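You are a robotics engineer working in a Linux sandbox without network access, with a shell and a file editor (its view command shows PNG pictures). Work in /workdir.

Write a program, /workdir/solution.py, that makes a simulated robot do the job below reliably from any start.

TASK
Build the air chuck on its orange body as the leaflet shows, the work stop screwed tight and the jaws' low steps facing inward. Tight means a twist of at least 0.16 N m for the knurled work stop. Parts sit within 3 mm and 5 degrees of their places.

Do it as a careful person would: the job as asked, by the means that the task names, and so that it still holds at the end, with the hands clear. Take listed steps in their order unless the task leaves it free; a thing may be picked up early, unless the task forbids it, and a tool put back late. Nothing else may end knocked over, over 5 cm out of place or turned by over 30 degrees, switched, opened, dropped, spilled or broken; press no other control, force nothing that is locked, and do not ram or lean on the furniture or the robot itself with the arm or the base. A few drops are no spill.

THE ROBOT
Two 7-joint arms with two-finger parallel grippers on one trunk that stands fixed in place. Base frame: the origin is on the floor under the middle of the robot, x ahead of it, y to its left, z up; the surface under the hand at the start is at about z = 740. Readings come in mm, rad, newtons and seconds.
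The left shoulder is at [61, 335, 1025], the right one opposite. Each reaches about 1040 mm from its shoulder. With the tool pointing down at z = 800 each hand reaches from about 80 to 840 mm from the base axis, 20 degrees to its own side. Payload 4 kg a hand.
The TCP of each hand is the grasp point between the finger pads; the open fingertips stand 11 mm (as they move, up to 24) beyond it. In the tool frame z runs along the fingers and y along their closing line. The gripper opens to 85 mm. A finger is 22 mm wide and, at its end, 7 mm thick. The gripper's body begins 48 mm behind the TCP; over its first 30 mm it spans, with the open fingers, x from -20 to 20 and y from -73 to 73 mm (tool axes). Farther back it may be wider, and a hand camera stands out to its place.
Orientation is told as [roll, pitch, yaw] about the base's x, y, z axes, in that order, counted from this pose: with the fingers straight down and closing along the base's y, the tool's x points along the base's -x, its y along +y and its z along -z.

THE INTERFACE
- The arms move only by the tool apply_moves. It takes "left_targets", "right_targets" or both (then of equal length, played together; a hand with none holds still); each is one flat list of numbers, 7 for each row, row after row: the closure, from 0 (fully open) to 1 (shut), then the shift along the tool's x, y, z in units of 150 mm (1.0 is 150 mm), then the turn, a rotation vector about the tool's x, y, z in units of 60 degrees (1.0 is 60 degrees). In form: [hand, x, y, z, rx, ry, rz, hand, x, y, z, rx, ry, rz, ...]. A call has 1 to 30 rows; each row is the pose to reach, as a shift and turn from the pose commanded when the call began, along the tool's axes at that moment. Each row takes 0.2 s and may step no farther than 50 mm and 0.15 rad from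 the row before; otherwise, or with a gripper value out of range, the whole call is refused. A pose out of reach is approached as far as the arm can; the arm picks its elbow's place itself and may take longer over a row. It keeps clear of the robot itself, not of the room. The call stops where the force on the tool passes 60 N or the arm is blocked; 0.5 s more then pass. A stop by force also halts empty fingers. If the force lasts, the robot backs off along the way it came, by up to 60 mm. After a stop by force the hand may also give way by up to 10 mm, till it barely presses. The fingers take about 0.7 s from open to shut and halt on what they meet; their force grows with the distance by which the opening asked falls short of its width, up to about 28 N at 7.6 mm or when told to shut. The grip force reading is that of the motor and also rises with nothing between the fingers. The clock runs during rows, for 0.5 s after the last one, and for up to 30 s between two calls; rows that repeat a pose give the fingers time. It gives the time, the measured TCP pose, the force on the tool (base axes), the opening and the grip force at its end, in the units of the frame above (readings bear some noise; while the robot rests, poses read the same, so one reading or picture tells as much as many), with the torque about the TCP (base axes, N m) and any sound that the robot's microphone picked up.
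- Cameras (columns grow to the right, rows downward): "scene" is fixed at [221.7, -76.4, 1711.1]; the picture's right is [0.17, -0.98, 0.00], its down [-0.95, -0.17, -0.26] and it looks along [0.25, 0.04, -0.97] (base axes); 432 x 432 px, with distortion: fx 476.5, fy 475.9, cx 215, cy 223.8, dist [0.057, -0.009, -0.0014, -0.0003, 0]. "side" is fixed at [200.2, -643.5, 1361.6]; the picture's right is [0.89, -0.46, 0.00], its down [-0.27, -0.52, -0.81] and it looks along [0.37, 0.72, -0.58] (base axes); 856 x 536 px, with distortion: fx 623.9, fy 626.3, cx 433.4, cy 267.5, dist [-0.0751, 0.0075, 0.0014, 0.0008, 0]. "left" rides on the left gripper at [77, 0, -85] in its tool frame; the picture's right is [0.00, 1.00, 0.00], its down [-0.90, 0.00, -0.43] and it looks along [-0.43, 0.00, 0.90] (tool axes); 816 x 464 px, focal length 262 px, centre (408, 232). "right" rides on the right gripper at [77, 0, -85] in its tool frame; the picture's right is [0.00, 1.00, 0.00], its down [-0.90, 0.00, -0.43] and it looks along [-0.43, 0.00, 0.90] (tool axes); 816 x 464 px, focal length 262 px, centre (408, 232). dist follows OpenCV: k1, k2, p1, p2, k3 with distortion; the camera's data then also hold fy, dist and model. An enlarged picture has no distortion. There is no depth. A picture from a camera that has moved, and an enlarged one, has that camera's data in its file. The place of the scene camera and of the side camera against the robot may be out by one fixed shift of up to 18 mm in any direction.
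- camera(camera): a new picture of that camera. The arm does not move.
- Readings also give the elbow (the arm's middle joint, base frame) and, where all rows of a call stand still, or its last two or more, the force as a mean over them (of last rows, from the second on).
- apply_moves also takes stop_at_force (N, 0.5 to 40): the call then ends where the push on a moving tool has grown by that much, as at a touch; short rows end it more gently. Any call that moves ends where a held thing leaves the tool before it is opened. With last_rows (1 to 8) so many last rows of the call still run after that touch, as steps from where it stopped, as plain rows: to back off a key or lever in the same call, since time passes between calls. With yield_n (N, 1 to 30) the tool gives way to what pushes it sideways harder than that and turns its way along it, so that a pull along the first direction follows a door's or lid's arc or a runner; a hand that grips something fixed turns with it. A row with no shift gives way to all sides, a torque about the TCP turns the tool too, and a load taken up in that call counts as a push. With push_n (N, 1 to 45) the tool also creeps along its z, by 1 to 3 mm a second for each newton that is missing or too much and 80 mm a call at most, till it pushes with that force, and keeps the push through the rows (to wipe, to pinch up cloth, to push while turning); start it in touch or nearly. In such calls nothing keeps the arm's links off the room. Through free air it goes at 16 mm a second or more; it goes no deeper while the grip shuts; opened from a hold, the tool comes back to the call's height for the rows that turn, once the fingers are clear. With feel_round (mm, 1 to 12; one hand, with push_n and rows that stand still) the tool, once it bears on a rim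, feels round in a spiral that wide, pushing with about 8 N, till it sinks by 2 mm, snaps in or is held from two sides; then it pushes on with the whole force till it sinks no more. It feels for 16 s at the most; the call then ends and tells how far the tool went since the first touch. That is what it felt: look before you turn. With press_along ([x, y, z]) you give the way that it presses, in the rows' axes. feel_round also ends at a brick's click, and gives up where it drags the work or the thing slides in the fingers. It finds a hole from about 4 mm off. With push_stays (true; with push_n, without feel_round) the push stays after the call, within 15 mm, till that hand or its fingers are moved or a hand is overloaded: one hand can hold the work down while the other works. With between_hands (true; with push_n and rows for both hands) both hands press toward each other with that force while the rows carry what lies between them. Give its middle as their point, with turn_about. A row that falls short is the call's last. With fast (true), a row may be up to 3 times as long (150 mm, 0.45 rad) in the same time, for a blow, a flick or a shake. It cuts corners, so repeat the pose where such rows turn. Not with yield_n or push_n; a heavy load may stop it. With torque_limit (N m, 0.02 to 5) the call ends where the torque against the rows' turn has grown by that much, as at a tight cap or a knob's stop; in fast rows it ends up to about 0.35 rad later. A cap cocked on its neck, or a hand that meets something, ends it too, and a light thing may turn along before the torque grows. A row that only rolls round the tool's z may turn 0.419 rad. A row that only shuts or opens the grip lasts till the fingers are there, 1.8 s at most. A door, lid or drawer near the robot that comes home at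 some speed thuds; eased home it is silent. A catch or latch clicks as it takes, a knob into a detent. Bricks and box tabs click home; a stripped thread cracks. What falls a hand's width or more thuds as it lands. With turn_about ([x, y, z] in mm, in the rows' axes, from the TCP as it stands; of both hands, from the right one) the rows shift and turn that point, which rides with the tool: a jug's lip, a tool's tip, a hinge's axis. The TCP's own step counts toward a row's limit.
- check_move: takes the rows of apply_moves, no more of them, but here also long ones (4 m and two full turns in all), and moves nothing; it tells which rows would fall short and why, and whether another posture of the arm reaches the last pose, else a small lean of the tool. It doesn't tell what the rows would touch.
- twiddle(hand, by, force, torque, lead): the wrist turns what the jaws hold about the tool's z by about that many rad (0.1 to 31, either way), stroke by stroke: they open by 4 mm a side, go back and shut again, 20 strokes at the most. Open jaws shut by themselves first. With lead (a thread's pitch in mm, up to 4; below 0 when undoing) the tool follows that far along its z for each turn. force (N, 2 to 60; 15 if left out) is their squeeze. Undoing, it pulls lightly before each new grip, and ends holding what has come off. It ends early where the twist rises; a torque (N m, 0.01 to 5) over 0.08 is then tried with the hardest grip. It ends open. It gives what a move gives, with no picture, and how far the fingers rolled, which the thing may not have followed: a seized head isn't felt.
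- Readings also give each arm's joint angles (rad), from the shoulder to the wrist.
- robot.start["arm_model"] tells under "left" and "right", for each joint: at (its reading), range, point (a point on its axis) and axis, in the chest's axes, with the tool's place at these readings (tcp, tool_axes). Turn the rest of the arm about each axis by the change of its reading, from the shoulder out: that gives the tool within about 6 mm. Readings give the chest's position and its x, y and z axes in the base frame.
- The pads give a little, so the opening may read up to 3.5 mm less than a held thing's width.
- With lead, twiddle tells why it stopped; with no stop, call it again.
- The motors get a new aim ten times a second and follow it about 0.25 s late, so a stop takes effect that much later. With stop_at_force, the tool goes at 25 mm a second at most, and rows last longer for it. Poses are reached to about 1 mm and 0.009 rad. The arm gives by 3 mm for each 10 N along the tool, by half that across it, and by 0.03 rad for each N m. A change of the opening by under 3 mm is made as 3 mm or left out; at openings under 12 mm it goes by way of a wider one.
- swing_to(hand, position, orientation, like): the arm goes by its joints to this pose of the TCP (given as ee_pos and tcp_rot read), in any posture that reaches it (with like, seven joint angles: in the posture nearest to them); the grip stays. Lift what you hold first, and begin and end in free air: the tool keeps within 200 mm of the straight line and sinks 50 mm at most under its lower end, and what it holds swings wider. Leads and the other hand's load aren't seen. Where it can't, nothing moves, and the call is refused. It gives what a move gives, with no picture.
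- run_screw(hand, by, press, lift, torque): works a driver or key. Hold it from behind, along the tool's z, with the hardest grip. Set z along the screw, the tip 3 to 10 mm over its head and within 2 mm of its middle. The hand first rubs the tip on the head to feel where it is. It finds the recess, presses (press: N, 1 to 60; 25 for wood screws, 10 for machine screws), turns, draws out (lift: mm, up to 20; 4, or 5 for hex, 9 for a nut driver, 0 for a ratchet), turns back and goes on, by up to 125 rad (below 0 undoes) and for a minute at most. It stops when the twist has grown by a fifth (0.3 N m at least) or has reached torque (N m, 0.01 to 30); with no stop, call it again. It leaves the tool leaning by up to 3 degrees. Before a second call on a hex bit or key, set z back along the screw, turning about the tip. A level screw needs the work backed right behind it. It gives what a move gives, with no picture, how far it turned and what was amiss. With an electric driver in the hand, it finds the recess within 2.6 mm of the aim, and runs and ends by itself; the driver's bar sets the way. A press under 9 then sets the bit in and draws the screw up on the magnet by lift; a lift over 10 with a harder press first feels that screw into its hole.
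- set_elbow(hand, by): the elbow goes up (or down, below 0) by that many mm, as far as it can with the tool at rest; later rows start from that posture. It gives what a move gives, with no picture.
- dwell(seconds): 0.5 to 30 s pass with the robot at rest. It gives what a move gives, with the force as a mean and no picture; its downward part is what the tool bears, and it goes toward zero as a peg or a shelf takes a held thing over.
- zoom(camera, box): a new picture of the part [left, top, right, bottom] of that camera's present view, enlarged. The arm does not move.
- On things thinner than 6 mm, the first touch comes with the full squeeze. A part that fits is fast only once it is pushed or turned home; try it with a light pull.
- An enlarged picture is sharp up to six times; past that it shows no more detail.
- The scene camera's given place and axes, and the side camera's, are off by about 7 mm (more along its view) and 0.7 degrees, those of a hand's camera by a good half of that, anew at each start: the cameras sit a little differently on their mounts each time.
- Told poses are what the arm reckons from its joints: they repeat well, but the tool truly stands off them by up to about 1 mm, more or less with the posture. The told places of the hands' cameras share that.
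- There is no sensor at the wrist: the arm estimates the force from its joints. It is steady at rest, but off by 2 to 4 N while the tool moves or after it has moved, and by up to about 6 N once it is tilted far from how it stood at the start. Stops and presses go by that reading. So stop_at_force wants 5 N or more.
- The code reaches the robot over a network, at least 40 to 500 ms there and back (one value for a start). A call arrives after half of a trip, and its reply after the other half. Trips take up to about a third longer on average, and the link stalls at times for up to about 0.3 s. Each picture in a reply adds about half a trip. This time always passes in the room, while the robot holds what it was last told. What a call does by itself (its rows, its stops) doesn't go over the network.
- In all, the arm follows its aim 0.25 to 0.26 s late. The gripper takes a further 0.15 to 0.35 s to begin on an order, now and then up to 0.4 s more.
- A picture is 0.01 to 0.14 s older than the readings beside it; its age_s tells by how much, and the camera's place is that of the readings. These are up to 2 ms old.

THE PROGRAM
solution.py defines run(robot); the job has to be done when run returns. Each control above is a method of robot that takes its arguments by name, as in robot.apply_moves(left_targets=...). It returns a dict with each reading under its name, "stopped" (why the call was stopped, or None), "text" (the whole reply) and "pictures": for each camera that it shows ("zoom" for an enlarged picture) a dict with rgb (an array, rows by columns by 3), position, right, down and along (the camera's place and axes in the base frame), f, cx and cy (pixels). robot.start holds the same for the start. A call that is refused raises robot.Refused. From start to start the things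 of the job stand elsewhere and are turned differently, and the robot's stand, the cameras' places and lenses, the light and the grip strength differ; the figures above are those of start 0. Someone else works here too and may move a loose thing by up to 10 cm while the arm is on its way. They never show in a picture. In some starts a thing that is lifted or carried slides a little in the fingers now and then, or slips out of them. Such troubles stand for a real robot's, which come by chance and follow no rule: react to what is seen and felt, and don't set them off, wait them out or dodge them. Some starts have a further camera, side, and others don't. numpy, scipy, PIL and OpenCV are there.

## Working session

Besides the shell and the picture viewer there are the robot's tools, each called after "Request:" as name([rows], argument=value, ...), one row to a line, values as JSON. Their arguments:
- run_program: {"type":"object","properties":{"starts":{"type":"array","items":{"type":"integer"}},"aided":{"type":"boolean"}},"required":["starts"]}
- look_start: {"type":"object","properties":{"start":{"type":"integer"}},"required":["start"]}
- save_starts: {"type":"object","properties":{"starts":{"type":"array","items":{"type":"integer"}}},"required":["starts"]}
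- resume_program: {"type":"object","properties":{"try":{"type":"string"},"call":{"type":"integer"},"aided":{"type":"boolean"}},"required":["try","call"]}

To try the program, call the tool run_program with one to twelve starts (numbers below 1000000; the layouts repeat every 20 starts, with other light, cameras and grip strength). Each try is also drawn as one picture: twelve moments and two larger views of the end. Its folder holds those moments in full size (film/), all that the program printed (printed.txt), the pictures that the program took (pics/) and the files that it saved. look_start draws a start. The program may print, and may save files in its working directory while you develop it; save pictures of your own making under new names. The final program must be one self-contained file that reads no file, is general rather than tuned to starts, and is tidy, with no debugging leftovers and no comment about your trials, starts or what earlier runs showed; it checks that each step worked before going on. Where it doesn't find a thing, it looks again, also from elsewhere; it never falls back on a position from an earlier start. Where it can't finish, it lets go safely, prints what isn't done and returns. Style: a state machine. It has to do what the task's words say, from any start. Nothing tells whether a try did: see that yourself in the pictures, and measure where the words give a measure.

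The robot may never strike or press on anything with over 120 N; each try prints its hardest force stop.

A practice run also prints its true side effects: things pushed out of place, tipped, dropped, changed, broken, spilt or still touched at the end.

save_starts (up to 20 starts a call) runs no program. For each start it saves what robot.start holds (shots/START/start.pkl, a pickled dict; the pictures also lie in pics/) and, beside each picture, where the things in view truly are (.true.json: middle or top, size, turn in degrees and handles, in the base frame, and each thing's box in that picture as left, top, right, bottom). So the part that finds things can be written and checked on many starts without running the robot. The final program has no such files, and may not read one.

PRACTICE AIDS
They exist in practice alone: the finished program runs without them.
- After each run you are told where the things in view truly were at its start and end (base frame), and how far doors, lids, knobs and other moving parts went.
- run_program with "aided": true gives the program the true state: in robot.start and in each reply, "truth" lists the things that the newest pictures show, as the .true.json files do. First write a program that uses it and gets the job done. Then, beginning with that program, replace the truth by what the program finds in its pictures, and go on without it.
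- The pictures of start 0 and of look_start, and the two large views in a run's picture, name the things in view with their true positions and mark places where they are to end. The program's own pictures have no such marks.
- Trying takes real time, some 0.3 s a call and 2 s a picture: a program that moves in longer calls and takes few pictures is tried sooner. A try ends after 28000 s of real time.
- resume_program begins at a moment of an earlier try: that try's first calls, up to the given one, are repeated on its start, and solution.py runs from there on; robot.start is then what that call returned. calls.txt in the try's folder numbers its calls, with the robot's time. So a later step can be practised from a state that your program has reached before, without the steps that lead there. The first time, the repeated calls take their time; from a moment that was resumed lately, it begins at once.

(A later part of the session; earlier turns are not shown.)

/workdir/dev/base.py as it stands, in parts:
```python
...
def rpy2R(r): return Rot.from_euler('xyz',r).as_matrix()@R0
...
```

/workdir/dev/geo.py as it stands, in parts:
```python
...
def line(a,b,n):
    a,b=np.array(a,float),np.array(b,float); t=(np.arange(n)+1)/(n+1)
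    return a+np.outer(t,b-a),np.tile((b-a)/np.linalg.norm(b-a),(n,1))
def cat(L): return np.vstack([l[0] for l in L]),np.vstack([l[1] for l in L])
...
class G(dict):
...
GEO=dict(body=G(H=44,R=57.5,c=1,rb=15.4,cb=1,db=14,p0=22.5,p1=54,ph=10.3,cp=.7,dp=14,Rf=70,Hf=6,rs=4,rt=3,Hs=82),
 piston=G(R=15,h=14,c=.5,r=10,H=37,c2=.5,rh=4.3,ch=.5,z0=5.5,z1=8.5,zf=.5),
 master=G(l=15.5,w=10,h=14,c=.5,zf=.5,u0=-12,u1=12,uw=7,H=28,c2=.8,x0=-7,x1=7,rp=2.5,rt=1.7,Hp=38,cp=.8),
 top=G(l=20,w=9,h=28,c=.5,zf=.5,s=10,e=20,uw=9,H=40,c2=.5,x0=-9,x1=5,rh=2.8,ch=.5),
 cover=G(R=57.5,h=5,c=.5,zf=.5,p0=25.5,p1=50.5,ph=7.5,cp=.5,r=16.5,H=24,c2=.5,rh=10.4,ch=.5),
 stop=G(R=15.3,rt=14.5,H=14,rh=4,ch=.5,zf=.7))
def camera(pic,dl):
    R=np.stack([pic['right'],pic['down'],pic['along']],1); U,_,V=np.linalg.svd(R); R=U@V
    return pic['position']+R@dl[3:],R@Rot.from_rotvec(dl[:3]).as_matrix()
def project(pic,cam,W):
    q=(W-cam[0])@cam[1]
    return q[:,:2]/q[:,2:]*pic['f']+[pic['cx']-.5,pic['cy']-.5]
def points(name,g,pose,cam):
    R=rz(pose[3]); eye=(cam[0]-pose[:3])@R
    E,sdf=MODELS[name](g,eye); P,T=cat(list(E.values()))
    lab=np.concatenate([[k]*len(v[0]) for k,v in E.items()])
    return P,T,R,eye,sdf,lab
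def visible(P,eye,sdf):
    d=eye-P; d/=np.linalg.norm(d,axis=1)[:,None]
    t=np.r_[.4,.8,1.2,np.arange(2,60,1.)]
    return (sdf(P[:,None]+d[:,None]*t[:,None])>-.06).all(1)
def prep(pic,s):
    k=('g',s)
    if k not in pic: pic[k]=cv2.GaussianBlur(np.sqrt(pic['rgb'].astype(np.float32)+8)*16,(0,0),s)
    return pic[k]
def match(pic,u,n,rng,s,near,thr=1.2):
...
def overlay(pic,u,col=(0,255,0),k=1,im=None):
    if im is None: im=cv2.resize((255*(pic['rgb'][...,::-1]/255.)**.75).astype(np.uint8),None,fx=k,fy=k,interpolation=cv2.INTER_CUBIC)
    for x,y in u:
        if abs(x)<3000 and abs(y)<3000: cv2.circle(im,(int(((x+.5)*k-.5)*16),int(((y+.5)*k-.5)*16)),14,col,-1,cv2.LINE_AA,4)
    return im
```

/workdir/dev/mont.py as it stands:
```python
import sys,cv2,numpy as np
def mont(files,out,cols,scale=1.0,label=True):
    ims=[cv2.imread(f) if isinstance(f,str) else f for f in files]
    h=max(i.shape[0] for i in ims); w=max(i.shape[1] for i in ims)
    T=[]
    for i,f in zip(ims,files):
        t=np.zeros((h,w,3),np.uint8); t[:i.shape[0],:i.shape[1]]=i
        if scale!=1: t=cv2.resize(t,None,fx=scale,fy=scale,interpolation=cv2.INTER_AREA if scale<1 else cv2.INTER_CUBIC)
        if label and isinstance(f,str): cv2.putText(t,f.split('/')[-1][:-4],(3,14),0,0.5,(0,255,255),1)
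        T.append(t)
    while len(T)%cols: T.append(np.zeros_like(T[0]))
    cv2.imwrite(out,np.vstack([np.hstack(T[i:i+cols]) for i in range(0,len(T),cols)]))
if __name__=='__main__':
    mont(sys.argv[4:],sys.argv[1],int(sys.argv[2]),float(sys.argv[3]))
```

View /workdir/tmp/m.png

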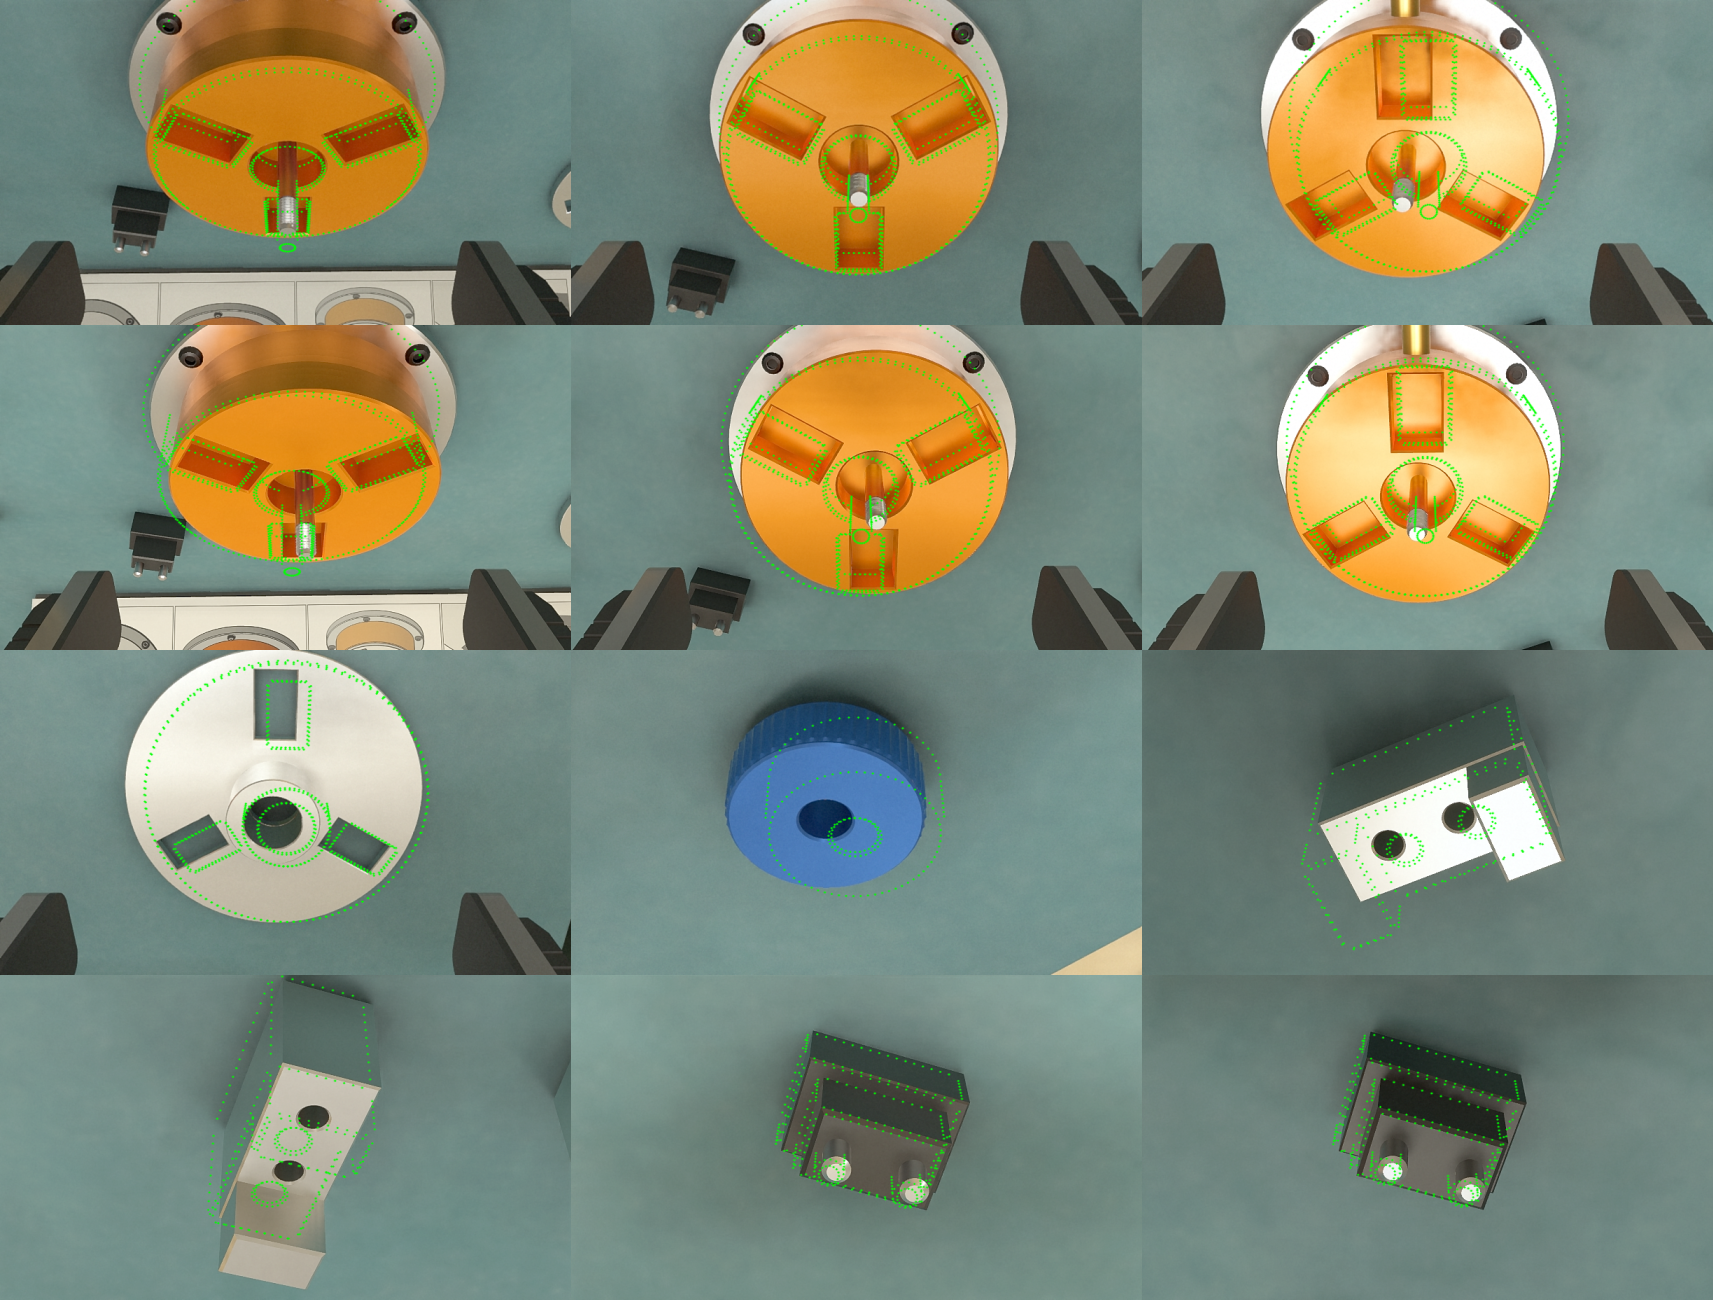

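```bash
cd /workdir; cat > dev/ba.py <<'EOF'
import sys,pickle; sys.path.insert(0,'dev')
from geo import *; from mont import mont
np.set_printoptions(precision=2,suppress=True,linewidth=200)
L=pickle.load(open('runs/005_start0/log.pkl','rb'))
POSE=dict(body=[533,22,740,0],cover=[602,246,740,np.radians(-31+90+0)],stop=[378,233,740,0],top=[477,-244,740,np.radians(-156)],master=[601,-169,740,np.radians(72)],piston=[417,-101,740,0])
GEO['body'].update(Hs=76,Rf=71)
def setup(l,g,pose,dl,dv):
    pic=l['zoom']; cam=camera(pic,dl+dv)
    P,T,R,eye,sdf,lab=points(l['name'],g,pose,cam)
    W=P@R.T+pose[:3]; u=project(pic,cam,W)
    return pic,cam,P,T,R,eye,sdf,lab,W,u
def assoc(l,g,pose,dl,dv,rng,s,near,shift=False):
    pic,cam,P,T,R,eye,sdf,lab,W,u=setup(l,g,pose,dl,dv)
    t=project(pic,cam,W+T@R.T*.1)-u; ln=np.linalg.norm(t,axis=1); t/=ln[:,None]; n=np.c_[-t[:,1],t[:,0]]
    v=visible(P,eye,sdf)&(u>4).all(1)&(u<[812,460]).all(1)&(ln>.25*ln.max())
    sh=np.zeros(2)
    if shift:
        im=prep(pic,2.5); gx=cv2.Sobel(im,-1,1,0)/8; gy=cv2.Sobel(im,-1,0,1)/8; best=-1
        for dx in range(-70,71,2):
            for dy in range(-50,51,2):
                q=np.clip(np.round(u[v]+[dx,dy]).astype(int),0,[815,463])
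                sc=np.sqrt(np.linalg.norm(gx[q[:,1],q[:,0]]*n[v,:1]+gy[q[:,1],q[:,0]]*n[v,1:],axis=1)).sum()
                if sc>best: best,sh=sc,np.array([dx,dy])
    off,w=match(pic,u[v]+sh,n[v],rng,s,near)
    return np.flatnonzero(v),u[v]+sh+n[v]*off[:,None],n[v],w,lab[v]
def resid(l,g,pose,dl,dv,A):
    u=setup(l,g,pose,dl,dv)[-1]
    return ((u[A[0]]-A[1])*A[2]).sum(1)
V=[l for l in L if l['name']!='fingers']
idx={}; x0=[]; sg=[]
def add(k,val,s):
    idx[k]=np.arange(len(x0),len(x0)+len(val)); x0.extend(val); sg.extend(s)
for h in ('left','right'): add(h,[0]*6,[.01]*3+[5]*3)
for n in POSE:
    add('p'+n,POSE[n],[5,5,.05,.1]); add('g'+n,list(GEO[n].values()),[1.5]*len(GEO[n]))
for i,l in enumerate(V): add(i,[0]*6,[.001]*3+[.3]*3)
x0=np.array(x0,float); sg=np.array(sg,float); x=x0.copy()
def args(i,x):
    l=V[i]; n=l['name']
    return l,G(zip(GEO[n],x[idx['g'+n]])),x[idx['p'+n]],x[idx[l['hand']]],x[idx[i]]
for it,(rng,s,near,c,gs) in enumerate([(10,2,8,6,.02),(12,2,8,5,.05),(12,2,8,5,.1),(12,1.5,8,4,.3),(10,1.5,6,3,1),(8,1,4,2,1),(8,1,4,2,1),(6,.8,3,1.5,1),(5,.7,2,1,1),(4,.7,2,1,1),(4,.6,1.5,.8,1),(3,.6,1.5,.6,1),(3,.6,1.5,.6,1),(3,.6,1.5,.6,1)]):
    AS=[assoc(*args(i,x),rng,s,near,it==0) for i in range(len(V))]
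    sg2=sg.copy()
    for n in POSE: sg2[idx['g'+n]]*=gs
    Js=[]
    for i,l in enumerate(V):
        n=l['name']; cols=np.r_[idx[l['hand']],idx['p'+n],idx['g'+n],idx[i]]; r0=resid(*args(i,x),AS[i]); J=[]
        for k in cols[:-6]:
            y=x.copy(); y[k]+=1e-4; J.append((resid(*args(i,y),AS[i])-r0)/1e-4)
        Js.append((cols,r0,np.array(J+J[:6]).T))
    dx=np.zeros(len(x))
    for inner in range(8):
        H=np.diag(1/sg2**2); b=-(x-x0)/sg2**2; al=[]
        for (cols,r0,J),A in zip(Js,AS):
            r=r0+J@dx[cols]; cc=c*(8 if it==0 and inner<2 else 1); w=A[3]/(1+(r/cc)**2)**1.5/(4*c*c); al.append(r[A[3]>0])
            H[np.ix_(cols,cols)]+=J.T@(J*w[:,None]); b[cols]-=J.T@(w*r0)
        dx=np.linalg.solve(H,b)
    x+=dx; print(it,np.median(abs(np.concatenate(al))),x[idx['left']]*[1e3,1e3,1e3,1,1,1],x[idx['right']]*[1e3,1e3,1e3,1,1,1],flush=True)
for n in POSE: print(n,x[idx['p'+n]]*[1,1,1,57.3],{k:round(float(v),2) for k,v in zip(GEO[n],x[idx['g'+n]])})
for i,l in enumerate(V): print(i,l['name'],x[idx[i]]*[1e3,1e3,1e3,1,1,1])
for i,l in enumerate(V):
    pic,cam,P,T,R,eye,sdf,lab,W,u=setup(*args(i,x)); cv2.imwrite(f'tmp/ov{i}.png',overlay(pic,u[AS[i][0]],k=2))
pickle.dump((x,idx),open('tmp/ba.pkl','wb'))
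EOF
time python3 dev/ba.py
```

```text
0 1.5497057185763472 [ 9.92  7.84 -3.26  3.55  4.04  8.36] [ 8.11 -3.09  4.13 -0.63  1.9   1.43]
1 1.1958891576724673 [ 6.83  3.48 -2.8   4.2   3.26  9.74] [ 7.53 -2.41  3.96 -0.77  1.79  1.28]
2 0.9433362906487465 [ 4.54  2.87 -2.36  4.28  2.93  9.38] [ 3.75 -2.42  4.18 -0.77  1.07  0.77]
3 0.6981303787735303 [ 2.28  2.16 -1.56  4.41  2.56  9.04] [ 0.05 -2.52  4.46 -0.75  0.32  0.75]
4 0.5287909307983627 [ 2.57  1.6  -0.75  4.53  2.91  8.06] [-0.75 -2.61  4.72 -0.72  0.45 -0.2 ]
5 0.37345702682368953 [ 2.69  1.5  -0.79  4.54  2.94  8.07] [-0.9  -2.37  4.77 -0.77  0.43 -0.23]
6 0.3376061547560952 [ 2.64  1.56 -1.03  4.53  2.95  8.01] [-1.03 -2.22  4.53 -0.8   0.43 -0.3 ]
7 0.2745630463588259 [ 2.65  1.27 -0.64  4.59  2.96  8.02] [-1.43 -2.16  4.74 -0.81  0.36 -0.28]
8 0.20030326402870094 [ 3.65  0.99 -0.11  4.65  3.16  7.94] [-0.42 -2.37  5.06 -0.77  0.59 -0.35]
9 0.17203970289914297 [ 4.28  0.94 -0.05  4.65  3.27  7.96] [ 0.21 -2.37  5.08 -0.77  0.7  -0.33]
10 0.15333998478342942 [ 4.22  0.94 -0.05  4.66  3.24  7.94] [ 0.11 -2.33  5.1  -0.78  0.68 -0.35]
11 0.13978136938445584 [ 4.01  0.91 -0.01  4.67  3.21  7.9 ] [ 0.12 -2.31  5.14 -0.78  0.69 -0.4 ]
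12 0.13327705537060613 [3.81 0.84 0.16 4.68 3.19 7.86] [ 0.13 -2.4   5.28 -0.76  0.69 -0.45]
13 0.12990399631820276 [3.77 0.85 0.16 4.68 3.19 7.84] [ 0.24 -2.34  5.27 -0.77  0.71 -0.47]
body [534.76  29.81 740.01   0.04] {'H': 46.54, 'R': 57.75, 'c': 0.79, 'rb': 16.75, 'cb': 0.0, 'db': 17.42, 'p0': 21.09, 'p1': 54.71, 'ph': 11.13, 'cp': -0.0, 'dp': 17.11, 'Rf': 70.82, 'Hf': 10.68, 'rs': 4.07, 'rt': 3.03, 'Hs': 77.73}
cover [602.22 246.15 740.    58.73] {'R': 57.54, 'h': 5.56, 'c': -0.0, 'zf': 1.65, 'p0': 25.07, 'p1': 50.73, 'ph': 7.85, 'cp': -0.0, 'r': 16.52, 'H': 24.53, 'c2': 0.01, 'rh': 10.71, 'ch': -0.02}
stop [378.57 232.52 740.    -0.  ] {'R': 15.4, 'rt': 15.55, 'H': 14.26, 'rh': 4.73, 'ch': -0.01, 'zf': 1.86}
top [ 476.64 -245.25  740.   -156.29] {'l': 19.95, 'w': 8.97, 'h': 26.05, 'c': 0.0, 'zf': 1.35, 's': 8.94, 'e': 19.56, 'uw': 8.6, 'H': 40.49, 'c2': 0.6, 'x0': -9.97, 'x1': 3.99, 'rh': 2.75, 'ch': -0.0}
master [ 601.08 -169.16  740.01   72.51] {'l': 15.57, 'w': 9.99, 'h': 16.07, 'c': 0.4, 'zf': 1.28, 'u0': -11.98, 'u1': 12.0, 'uw': 7.0, 'H': 30.42, 'c2': 0.8, 'x0': -6.96, 'x1': 7.0, 'rp': 2.52, 'rt': 1.62, 'Hp': 38.42, 'cp': 0.94}
piston [ 417.11 -102.24  740.01   -0.04] {'R': 15.52, 'h': 15.84, 'c': 0.0, 'r': 9.97, 'H': 37.45, 'c2': 0.39, 'rh': 4.33, 'ch': 0.41, 'z0': 6.94, 'z1': 9.83, 'zf': 1.41}
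0 body [ 0.6   0.35  0.37 -0.28 -0.23  0.02]
1 body [ 0.46  0.43  1.59 -0.12 -0.16 -0.28]
2 body [ 0.49  0.37  0.62 -0.26 -0.07 -0.07]
3 body [-0.65  0.55  0.57  0.14 -0.06 -0.23]
4 body [-0.58  0.39  0.03  0.02 -0.14  0.06]
5 body [-0.09  0.52 -1.01  0.45 -0.29 -0.08]
6 body [-0.76 -1.05 -0.59  0.11  0.29  0.05]
7 body [ 0.54 -0.79 -0.78  0.09  0.19  0.25]
8 body [ 0.65 -0.31 -0.41 -0.16  0.22  0.27]
9 cover [ 1.09 -0.48 -0.62  0.   -0.01 -0.15]
10 cover [ 0.32 -0.65 -0.5   0.09  0.14 -0.08]
11 cover [-0.77 -0.81 -0.68 -0.11  0.16  0.08]
12 cover [-0.76 -0.1  -0.42  0.1  -0.28 -0.05]
13 cover [-0.54  0.34  0.2   0.12  0.05  0.14]
14 cover [-0.48  0.75  0.78  0.17 -0.03 -0.16]
15 cover [ 0.38  0.58  0.18  0.07  0.21 -0.08]
16 cover [ 1.2   0.51  0.15  0.15 -0.24  0.4 ]
17 cover [ 0.09  0.34  0.61 -0.15  0.08 -0.07]
18 stop [-0.14 -0.16 -0.05 -0.1   0.03  0.17]
19 stop [ 0.42  0.18  0.03  0.09 -0.25 -0.04]
20 stop [-0.17 -0.42 -0.01 -0.2   0.05 -0.1 ]
21 stop [-0.48  0.03  0.05 -0.01  0.16 -0.15]
22 stop [-0.49 -0.05 -0.01 -0.03  0.23  0.05]
23 stop [-0.04 -0.11  0.01 -0.05 -0.11 -0.23]
24 stop [-0.41 -0.31 -0.04 -0.12  0.14 -0.01]
25 stop [ 0.01 -0.18 -0.03 -0.07 -0.02  0.14]
26 stop [ 0.15  0.1  -0.04  0.09 -0.04  0.17]
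27 body [-0.34  0.42  0.2   0.03  0.12  0.22]
28 body [0.13 0.78 0.69 0.42 0.09 0.02]
29 body [-0.06  0.5   0.16  0.17  0.29  0.11]
30 body [ 0.75  0.47  0.32  0.16 -0.14 -0.06]
31 body [ 0.61  0.18  0.07  0.16 -0.15 -0.12]
32 body [ 0.71  0.12 -0.11  0.02 -0.26 -0.2 ]
33 body [ 0.33 -0.57 -0.3  -0.2  -0.13 -0.05]
34 body [-0.02 -0.45 -0.38 -0.22 -0.02 -0.01]
35 body [-0.79 -0.3  -0.22 -0.26  0.44  0.08]
36 top [-0.45  0.17 -0.34  0.08  0.06 -0.07]
37 top [-0.37 -0.31 -0.38 -0.12  0.03  0.07]
38 top [-0.41 -0.27 -0.32 -0.04  0.19  0.02]
39 top [ 0.57 -0.23  0.02 -0.04 -0.21 -0.04]
40 top [-0.18 -0.13  0.14 -0.02  0.13  0.02]
41 top [ 0.58  0.15  0.13 -0.02 -0.14 -0.03]
42 top [-0.46 -0.15  0.4  -0.15  0.04 -0.22]
43 top [ 0.13 -0.25  0.17 -0.01  0.09  0.09]
44 top [-0.44 -0.15 -0.01 -0.13  0.12  0.2 ]
45 master [-0.07 -0.01  0.04 -0.04  0.01  0.12]
46 master [ 0.02  0.14  0.25  0.05 -0.01 -0.18]
47 master [-0.12 -0.08  0.17 -0.12  0.08  0.01]
48 master [ 0.42  0.01  0.04  0.04 -0.11 -0.1 ]
49 master [ 0.09 -0.12 -0.    0.01  0.    0.  ]
50 master [ 0.36  0.08 -0.19  0.15 -0.24  0.11]
51 master [ 0.13  0.03 -0.15  0.1  -0.06 -0.  ]
52 master [-0.03 -0.1  -0.26  0.07 -0.03  0.07]
53 master [-0.33  0.23 -0.25  0.1   0.17 -0.03]
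54 piston [-0.15 -0.17 -0.01 -0.06 -0.06 -0.  ]
55 piston [-0.29 -0.35 -0.08 -0.08 -0.09  0.2 ]
56 piston [-0.09 -0.05 -0.06  0.03 -0.02  0.  ]
57 piston [ 0.38 -0.01  0.06 -0.04 -0.19  0.07]
58 piston [-0.01  0.01 -0.05  0.06 -0.05  0.15]
59 piston [ 0.02  0.08  0.18 -0.05  0.01 -0.12]
60 piston [-0.39  0.19  0.1  -0.01  0.16 -0.17]
61 piston [ 0.2   0.29  0.07  0.1  -0.06 -0.17]
62 piston [-0.44 -0.19 -0.05 -0.15 -0.06  0.02]
real	1m15.261s
user	1m12.365s
sys	0m3.202s
```

```bash
cd /workdir; python3 - <<'EOF'
import cv2,numpy as np,sys
sys.path.insert(0,'dev')
from mont import mont
c=lambda i,x,y:cv2.imread(f'tmp/ov{i}.png')[y:y+620,x:x+800]
mont([c(2,420,100),c(28,520,200),c(12,400,50),c(40,420,150),c(46,420,150),c(60,420,150)],'tmp/m.png',2,1)
EOF
```

```text
(no output)
```

View /workdir/tmp/m.png

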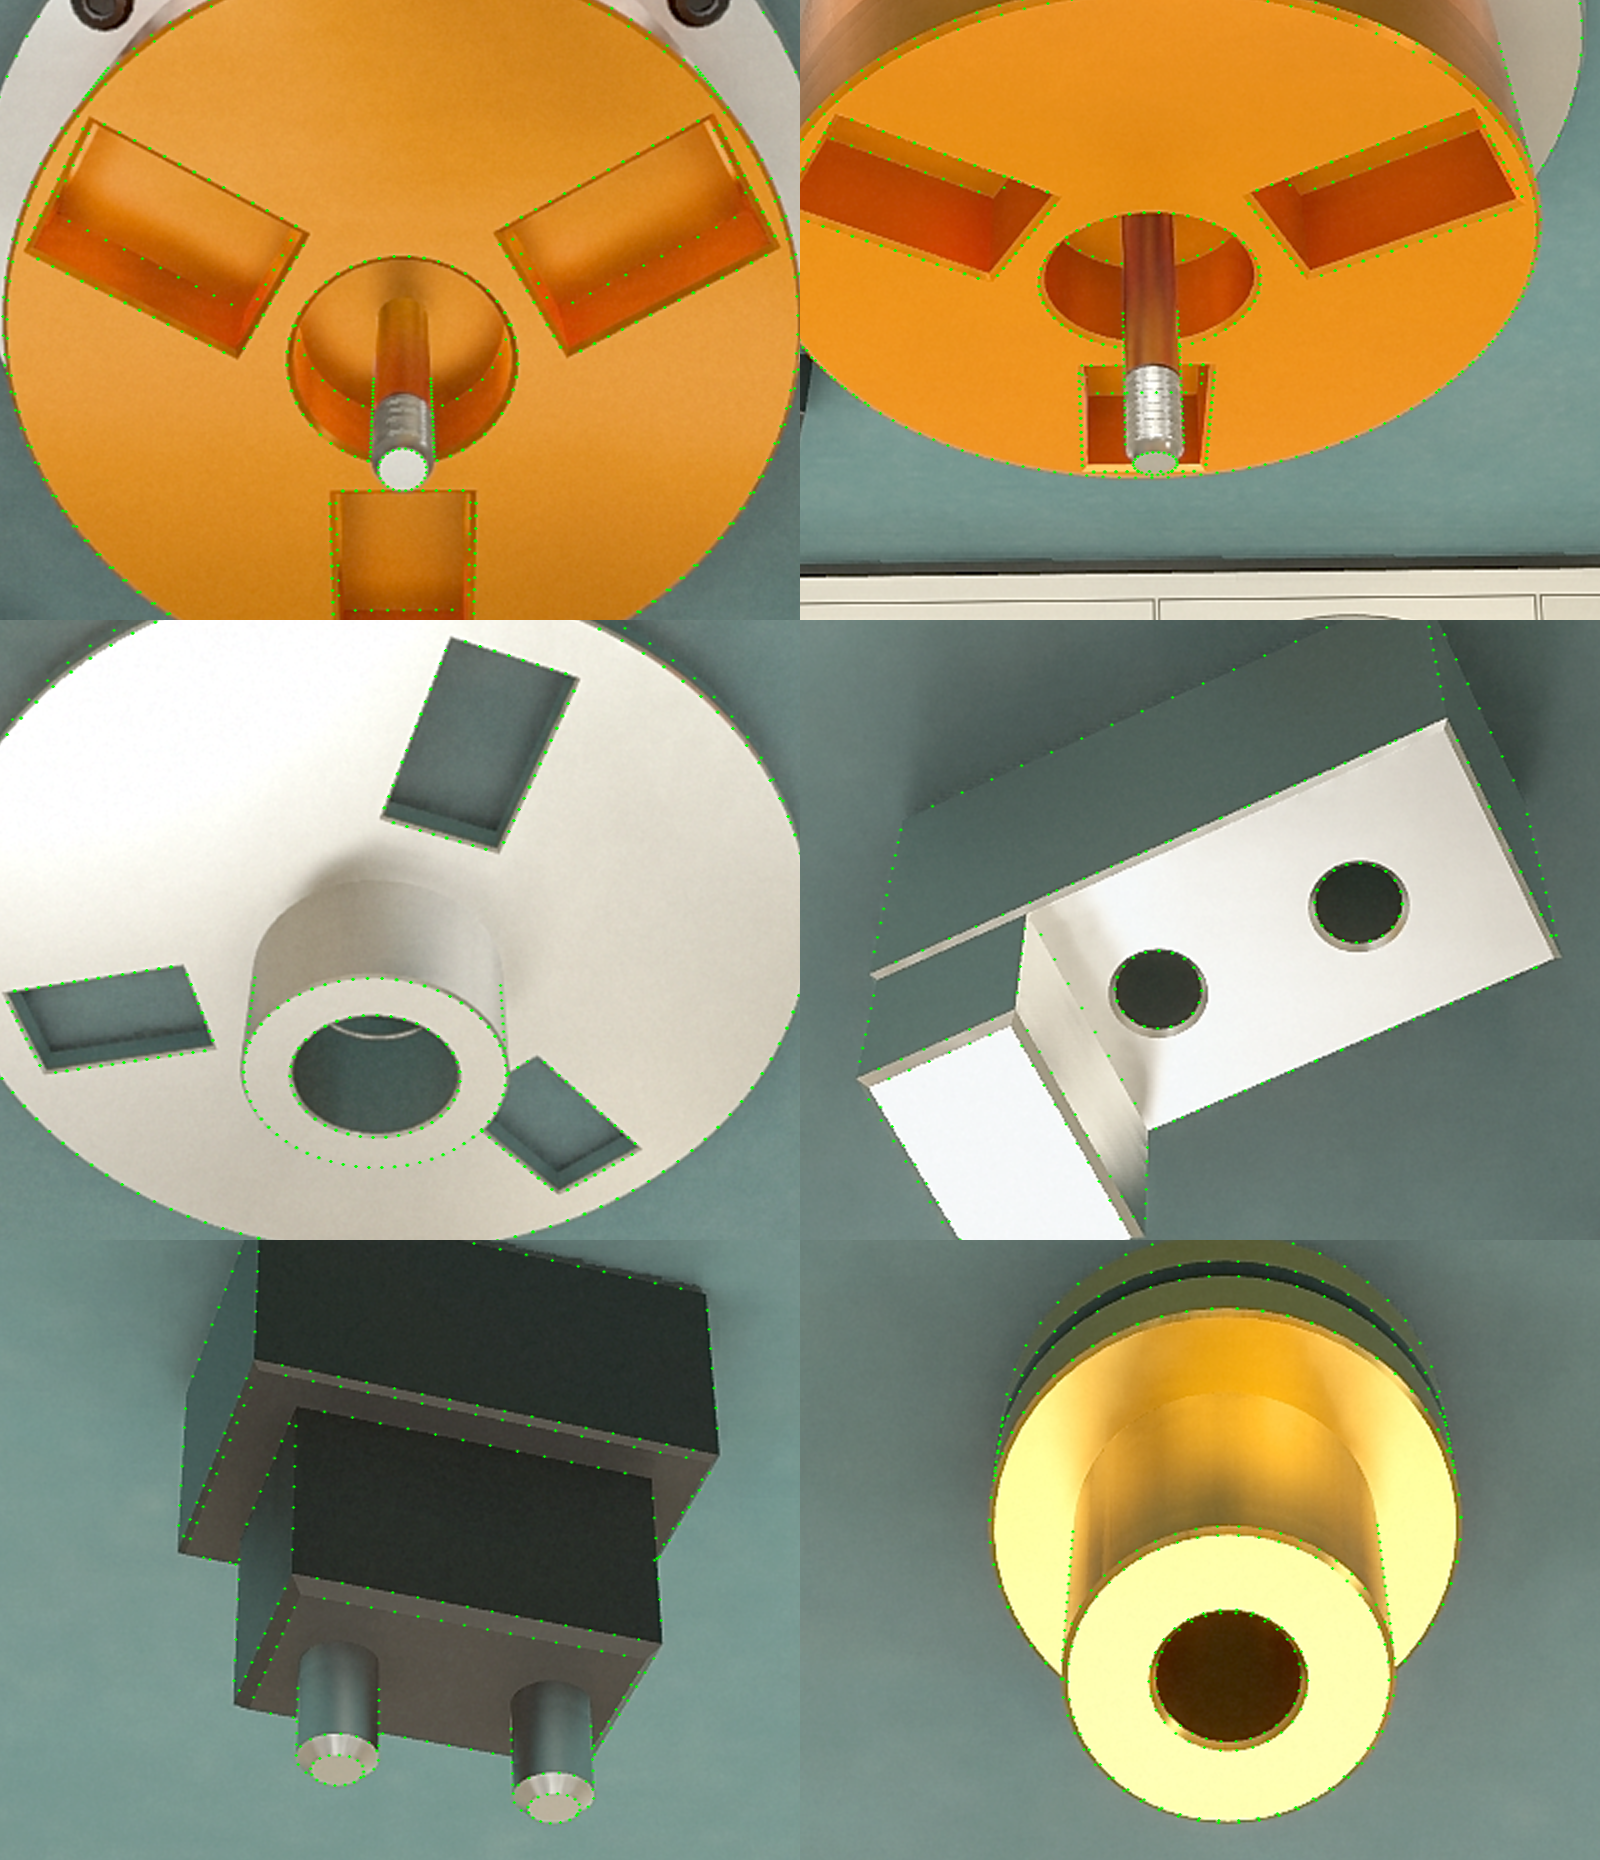

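```bash
cd /workdir; python3 - <<'EOF'
s=open('dev/ba.py').read()
s=s.replace("GEO['body'].update(Hs=76,Rf=71)","""xx,ii=pickle.load(open('tmp/ba.pkl','rb'))
for n in POSE: GEO[n].update(zip(GEO[n],xx[ii['g'+n]]))
GEO['body'].update(rb=15.95,cb=.8,p0=21.9,p1=53.9,ph=10.33,cp=.8,db=16,dp=16)
GEO['cover'].update(c=.4,h=5.7,cp=.4,p0=25.4,p1=50.4,ph=7.5,c2=.4,r=16.7,ch=.4,rh=10.45)
GEO['stop'].update(rt=14.9,ch=.4,rh=4.4,H=14.4)
GEO['top'].update(c=.4,h=26.45,c2=.4,ch=.4,uw=8.6,e=19.6)
GEO['piston'].update(c=.4,h=16.2)
""")
s=s.replace("def args(i,x):","""for k in idx:
    if not (isinstance(k,str) and k[0]=='g'): x[idx[k]]=xx[ii[k]]
def args(i,x):""")
s=s.replace("[(10,2,8,6,.02),(12,2,8,5,.05),(12,2,8,5,.1),(12,1.5,8,4,.3),(10,1.5,6,3,1),(8,1,4,2,1),(8,1,4,2,1),(6,.8,3,1.5,1),(5,.7,2,1,1),(4,.7,2,1,1),(4,.6,1.5,.8,1),(3,.6,1.5,.6,1),(3,.6,1.5,.6,1),(3,.6,1.5,.6,1)]","[(3,.5,1.,.6,.05)]*2+[(2,.5,.8,.4,.2)]*6")
s=s.replace("it==0","False").replace("tmp/ba.pkl','wb'","tmp/ba2.pkl','wb'").replace("for i,l in enumerate(V): print(i,l['name'],x[idx[i]]*[1e3,1e3,1e3,1,1,1])","""
for n in POSE:
    D={}
    for i,l in enumerate(V):
        if l['name']!=n: continue
        r=resid(*args(i,x),AS[i])
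        for a,b,w in zip(AS[i][4],r,AS[i][3]): D.setdefault(str(a),[]).append((b,w))
    print(n,{k:(len(v),round(float(np.mean([abs(b)<.6 and w>0.3 for b,w in v])),2)) for k,v in D.items()})
""")
open('dev/ba2.py','w').write(s)
EOF
time python3 dev/ba2.py
```

```text
0 0.13856887733411788 [3.62 0.66 0.43 4.71 3.21 7.71] [ 0.59 -2.42  5.43 -0.76  0.77 -0.56]
1 0.12877291878197378 [3.63 0.7  0.45 4.7  3.21 7.7 ] [ 0.62 -2.41  5.43 -0.76  0.78 -0.57]
2 0.11848476292138337 [3.63 0.69 0.47 4.71 3.27 7.64] [ 0.77 -2.43  5.4  -0.75  0.84 -0.67]
3 0.11688922829306217 [3.63 0.68 0.48 4.71 3.27 7.64] [ 0.76 -2.44  5.42 -0.75  0.84 -0.67]
4 0.11686176031890287 [3.62 0.68 0.48 4.71 3.27 7.65] [ 0.76 -2.44  5.42 -0.75  0.84 -0.67]
5 0.11701435285198669 [3.63 0.68 0.48 4.71 3.27 7.65] [ 0.76 -2.44  5.42 -0.75  0.84 -0.66]
6 0.11694517088424247 [3.62 0.67 0.49 4.71 3.27 7.65] [ 0.77 -2.44  5.43 -0.75  0.84 -0.67]
7 0.11709895847987413 [3.63 0.67 0.49 4.71 3.27 7.65] [ 0.76 -2.44  5.43 -0.75  0.84 -0.67]
body [534.77  29.85 740.01   0.02] {'H': 46.68, 'R': 57.77, 'c': 0.79, 'rb': 15.9, 'cb': 0.86, 'db': 15.92, 'p0': 21.97, 'p1': 53.84, 'ph': 10.25, 'cp': 0.88, 'dp': 15.88, 'Rf': 70.84, 'Hf': 10.81, 'rs': 4.08, 'rt': 3.03, 'Hs': 77.89}
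cover [602.29 246.18 740.    58.72] {'R': 57.47, 'h': 5.94, 'c': -0.01, 'zf': 1.23, 'p0': 25.36, 'p1': 50.35, 'ph': 7.52, 'cp': 0.35, 'r': 16.51, 'H': 24.8, 'c2': 0.0, 'rh': 10.39, 'ch': 0.33}
stop [378.58 232.48 740.    -0.  ] {'R': 15.41, 'rt': 14.9, 'H': 14.37, 'rh': 4.32, 'ch': 0.42, 'zf': 1.95}
top [ 476.64 -245.25  740.   -156.3 ] {'l': 19.98, 'w': 9.01, 'h': 26.52, 'c': 0.41, 'zf': 1.35, 's': 8.95, 'e': 19.58, 'uw': 8.61, 'H': 40.5, 'c2': 0.6, 'x0': -9.97, 'x1': 3.99, 'rh': 2.73, 'ch': 0.42}
master [ 601.09 -169.15  740.01   72.5 ] {'l': 15.58, 'w': 10.0, 'h': 16.13, 'c': 0.41, 'zf': 1.32, 'u0': -11.98, 'u1': 12.01, 'uw': 7.01, 'H': 30.5, 'c2': 0.8, 'x0': -6.97, 'x1': 7.0, 'rp': 2.52, 'rt': 1.62, 'Hp': 38.51, 'cp': 0.94}
piston [ 417.11 -102.21  740.01   -0.05] {'R': 15.57, 'h': 16.34, 'c': 0.4, 'r': 9.98, 'H': 37.49, 'c2': 0.39, 'rh': 4.33, 'ch': 0.41, 'z0': 6.99, 'z1': 9.88, 'zf': 1.44}
body {'rim_in': (2150, 0.87), 'rim_out': (1998, 0.89), 'bore_out': (833, 0.99), 'bore_in': (819, 0.9), 'bore_bot': (308, 0.92), 'pk_out': (2553, 0.98), 'pk_in': (2534, 0.92), 'pk_bot': (901, 0.83), 'flange': (1019, 0.97), 'tip': (432, 0.96), 'stud': (640, 0.86), 'side': (436, 0.74)}
cover {'r_in': (1007, 0.97), 'r_out': (1007, 0.97), 'foot': (177, 0.44), 'w_out': (1144, 0.88), 'w_in': (1144, 0.51), 'hub_in': (540, 0.87), 'hub_out': (540, 0.87), 'h_out': (360, 0.91), 'h_in': (360, 0.68), 'ss': (160, 0.28)}
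stop {'t_in': (630, 0.0), 'h_out': (270, 0.98), 'h_in': (270, 0.83), 'foot': (226, 0.26), 'ss': (128, 0.32)}
top {'l_in': (375, 0.97), 'l_out': (440, 0.73), 'foot': (191, 0.88), 'bp': (240, 0.75), 'u_in': (288, 0.98), 'u_out': (288, 0.77), 'up': (158, 0.88), 'h_out': (350, 0.91), 'h_in': (349, 0.79), 'u_foot': (40, 0.75)}
master {'b_in': (337, 0.91), 'b_out': (347, 1.0), 'u_in': (368, 0.95), 'u_out': (364, 0.96), 'tip': (288, 0.95), 'tip2': (282, 0.94), 'foot': (208, 0.97), 'bp': (168, 1.0), 'u_foot': (152, 0.89), 'up': (168, 0.95), 'ps': (192, 0.84)}
piston {'b_in': (416, 1.0), 'b_out': (420, 0.9), 's_in': (450, 0.98), 's_out': (444, 0.89), 'h_out': (270, 0.98), 'h_in': (268, 0.81), 'ring0': (190, 0.96), 'ring1': (190, 0.96), 'foot': (190, 0.88), 'sb': (128, 0.59), 'ss': (224, 0.99)}
real	0m19.818s
user	0m19.347s
sys	0m0.740s
```

```bash
cd /workdir; cat > dev/t2.py <<'EOF'
import sys,pickle; sys.path.insert(0,'dev')
from geo import *; from mont import mont; from base import rpy2R
np.set_printoptions(precision=3,suppress=True,linewidth=200)
L=pickle.load(open('runs/005_start0/log.pkl','rb')); x,idx=pickle.load(open('tmp/ba2.pkl','rb'))
for h in ('left','right'):
    M=[]
    for l in L:
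        if l['hand']==h:
            R=rpy2R(l['rot']); c=camera(l['zoom'],np.zeros(6)); M.append(np.r_[(c[0]-l['pos'])@R,Rot.from_matrix(R.T@c[1]).as_rotvec()])
    print(h,np.mean(M,0),np.std(M,0))
ims=[]
for i in (68,70,27,29):
    l=L[i]; pic=l['zoom']; cam=camera(pic,x[idx[l['hand']]]); R=rpy2R(l['rot']); w=l['w']/2
    tip=11+np.sqrt(57.15**2-(w-4.9)**2)-43.05
    E=cat([line((11,s*y,tip-37.5),(11,s*y,tip),25) for s in (-1,1) for y in (w,w+7.5)]+[line((11,s*w,z),(-11,s*w,z),15) for s in (-1,1) for z in (tip,tip-37.5)]+[line((-11,s*w,tip),(-11,s*w,tip-37.5),15) for s in (-1,1)])
    u=project(pic,cam,E[0]@R.T+l['pos'])
    im=cv2.resize(np.clip(255*(pic['rgb'][...,::-1]/140.)**.8,0,255).astype(np.uint8),None,fx=2,fy=2,interpolation=cv2.INTER_CUBIC)
    im=overlay(pic,u,k=2,im=im); ims.append(im[150:900,:800] if i in (68,27) else im[150:900,400:1200])
mont(ims,'tmp/m.png',2,1)
EOF
python3 dev/t2.py
```

```text
left [ 76.717   0.074 -85.291  -0.348  -0.349   1.544] [0.532 0.421 0.156 0.001 0.001 0.001]
right [ 76.588  -0.258 -85.674  -0.348  -0.349   1.544] [0.808 0.958 0.17  0.001 0.001 0.001]
```

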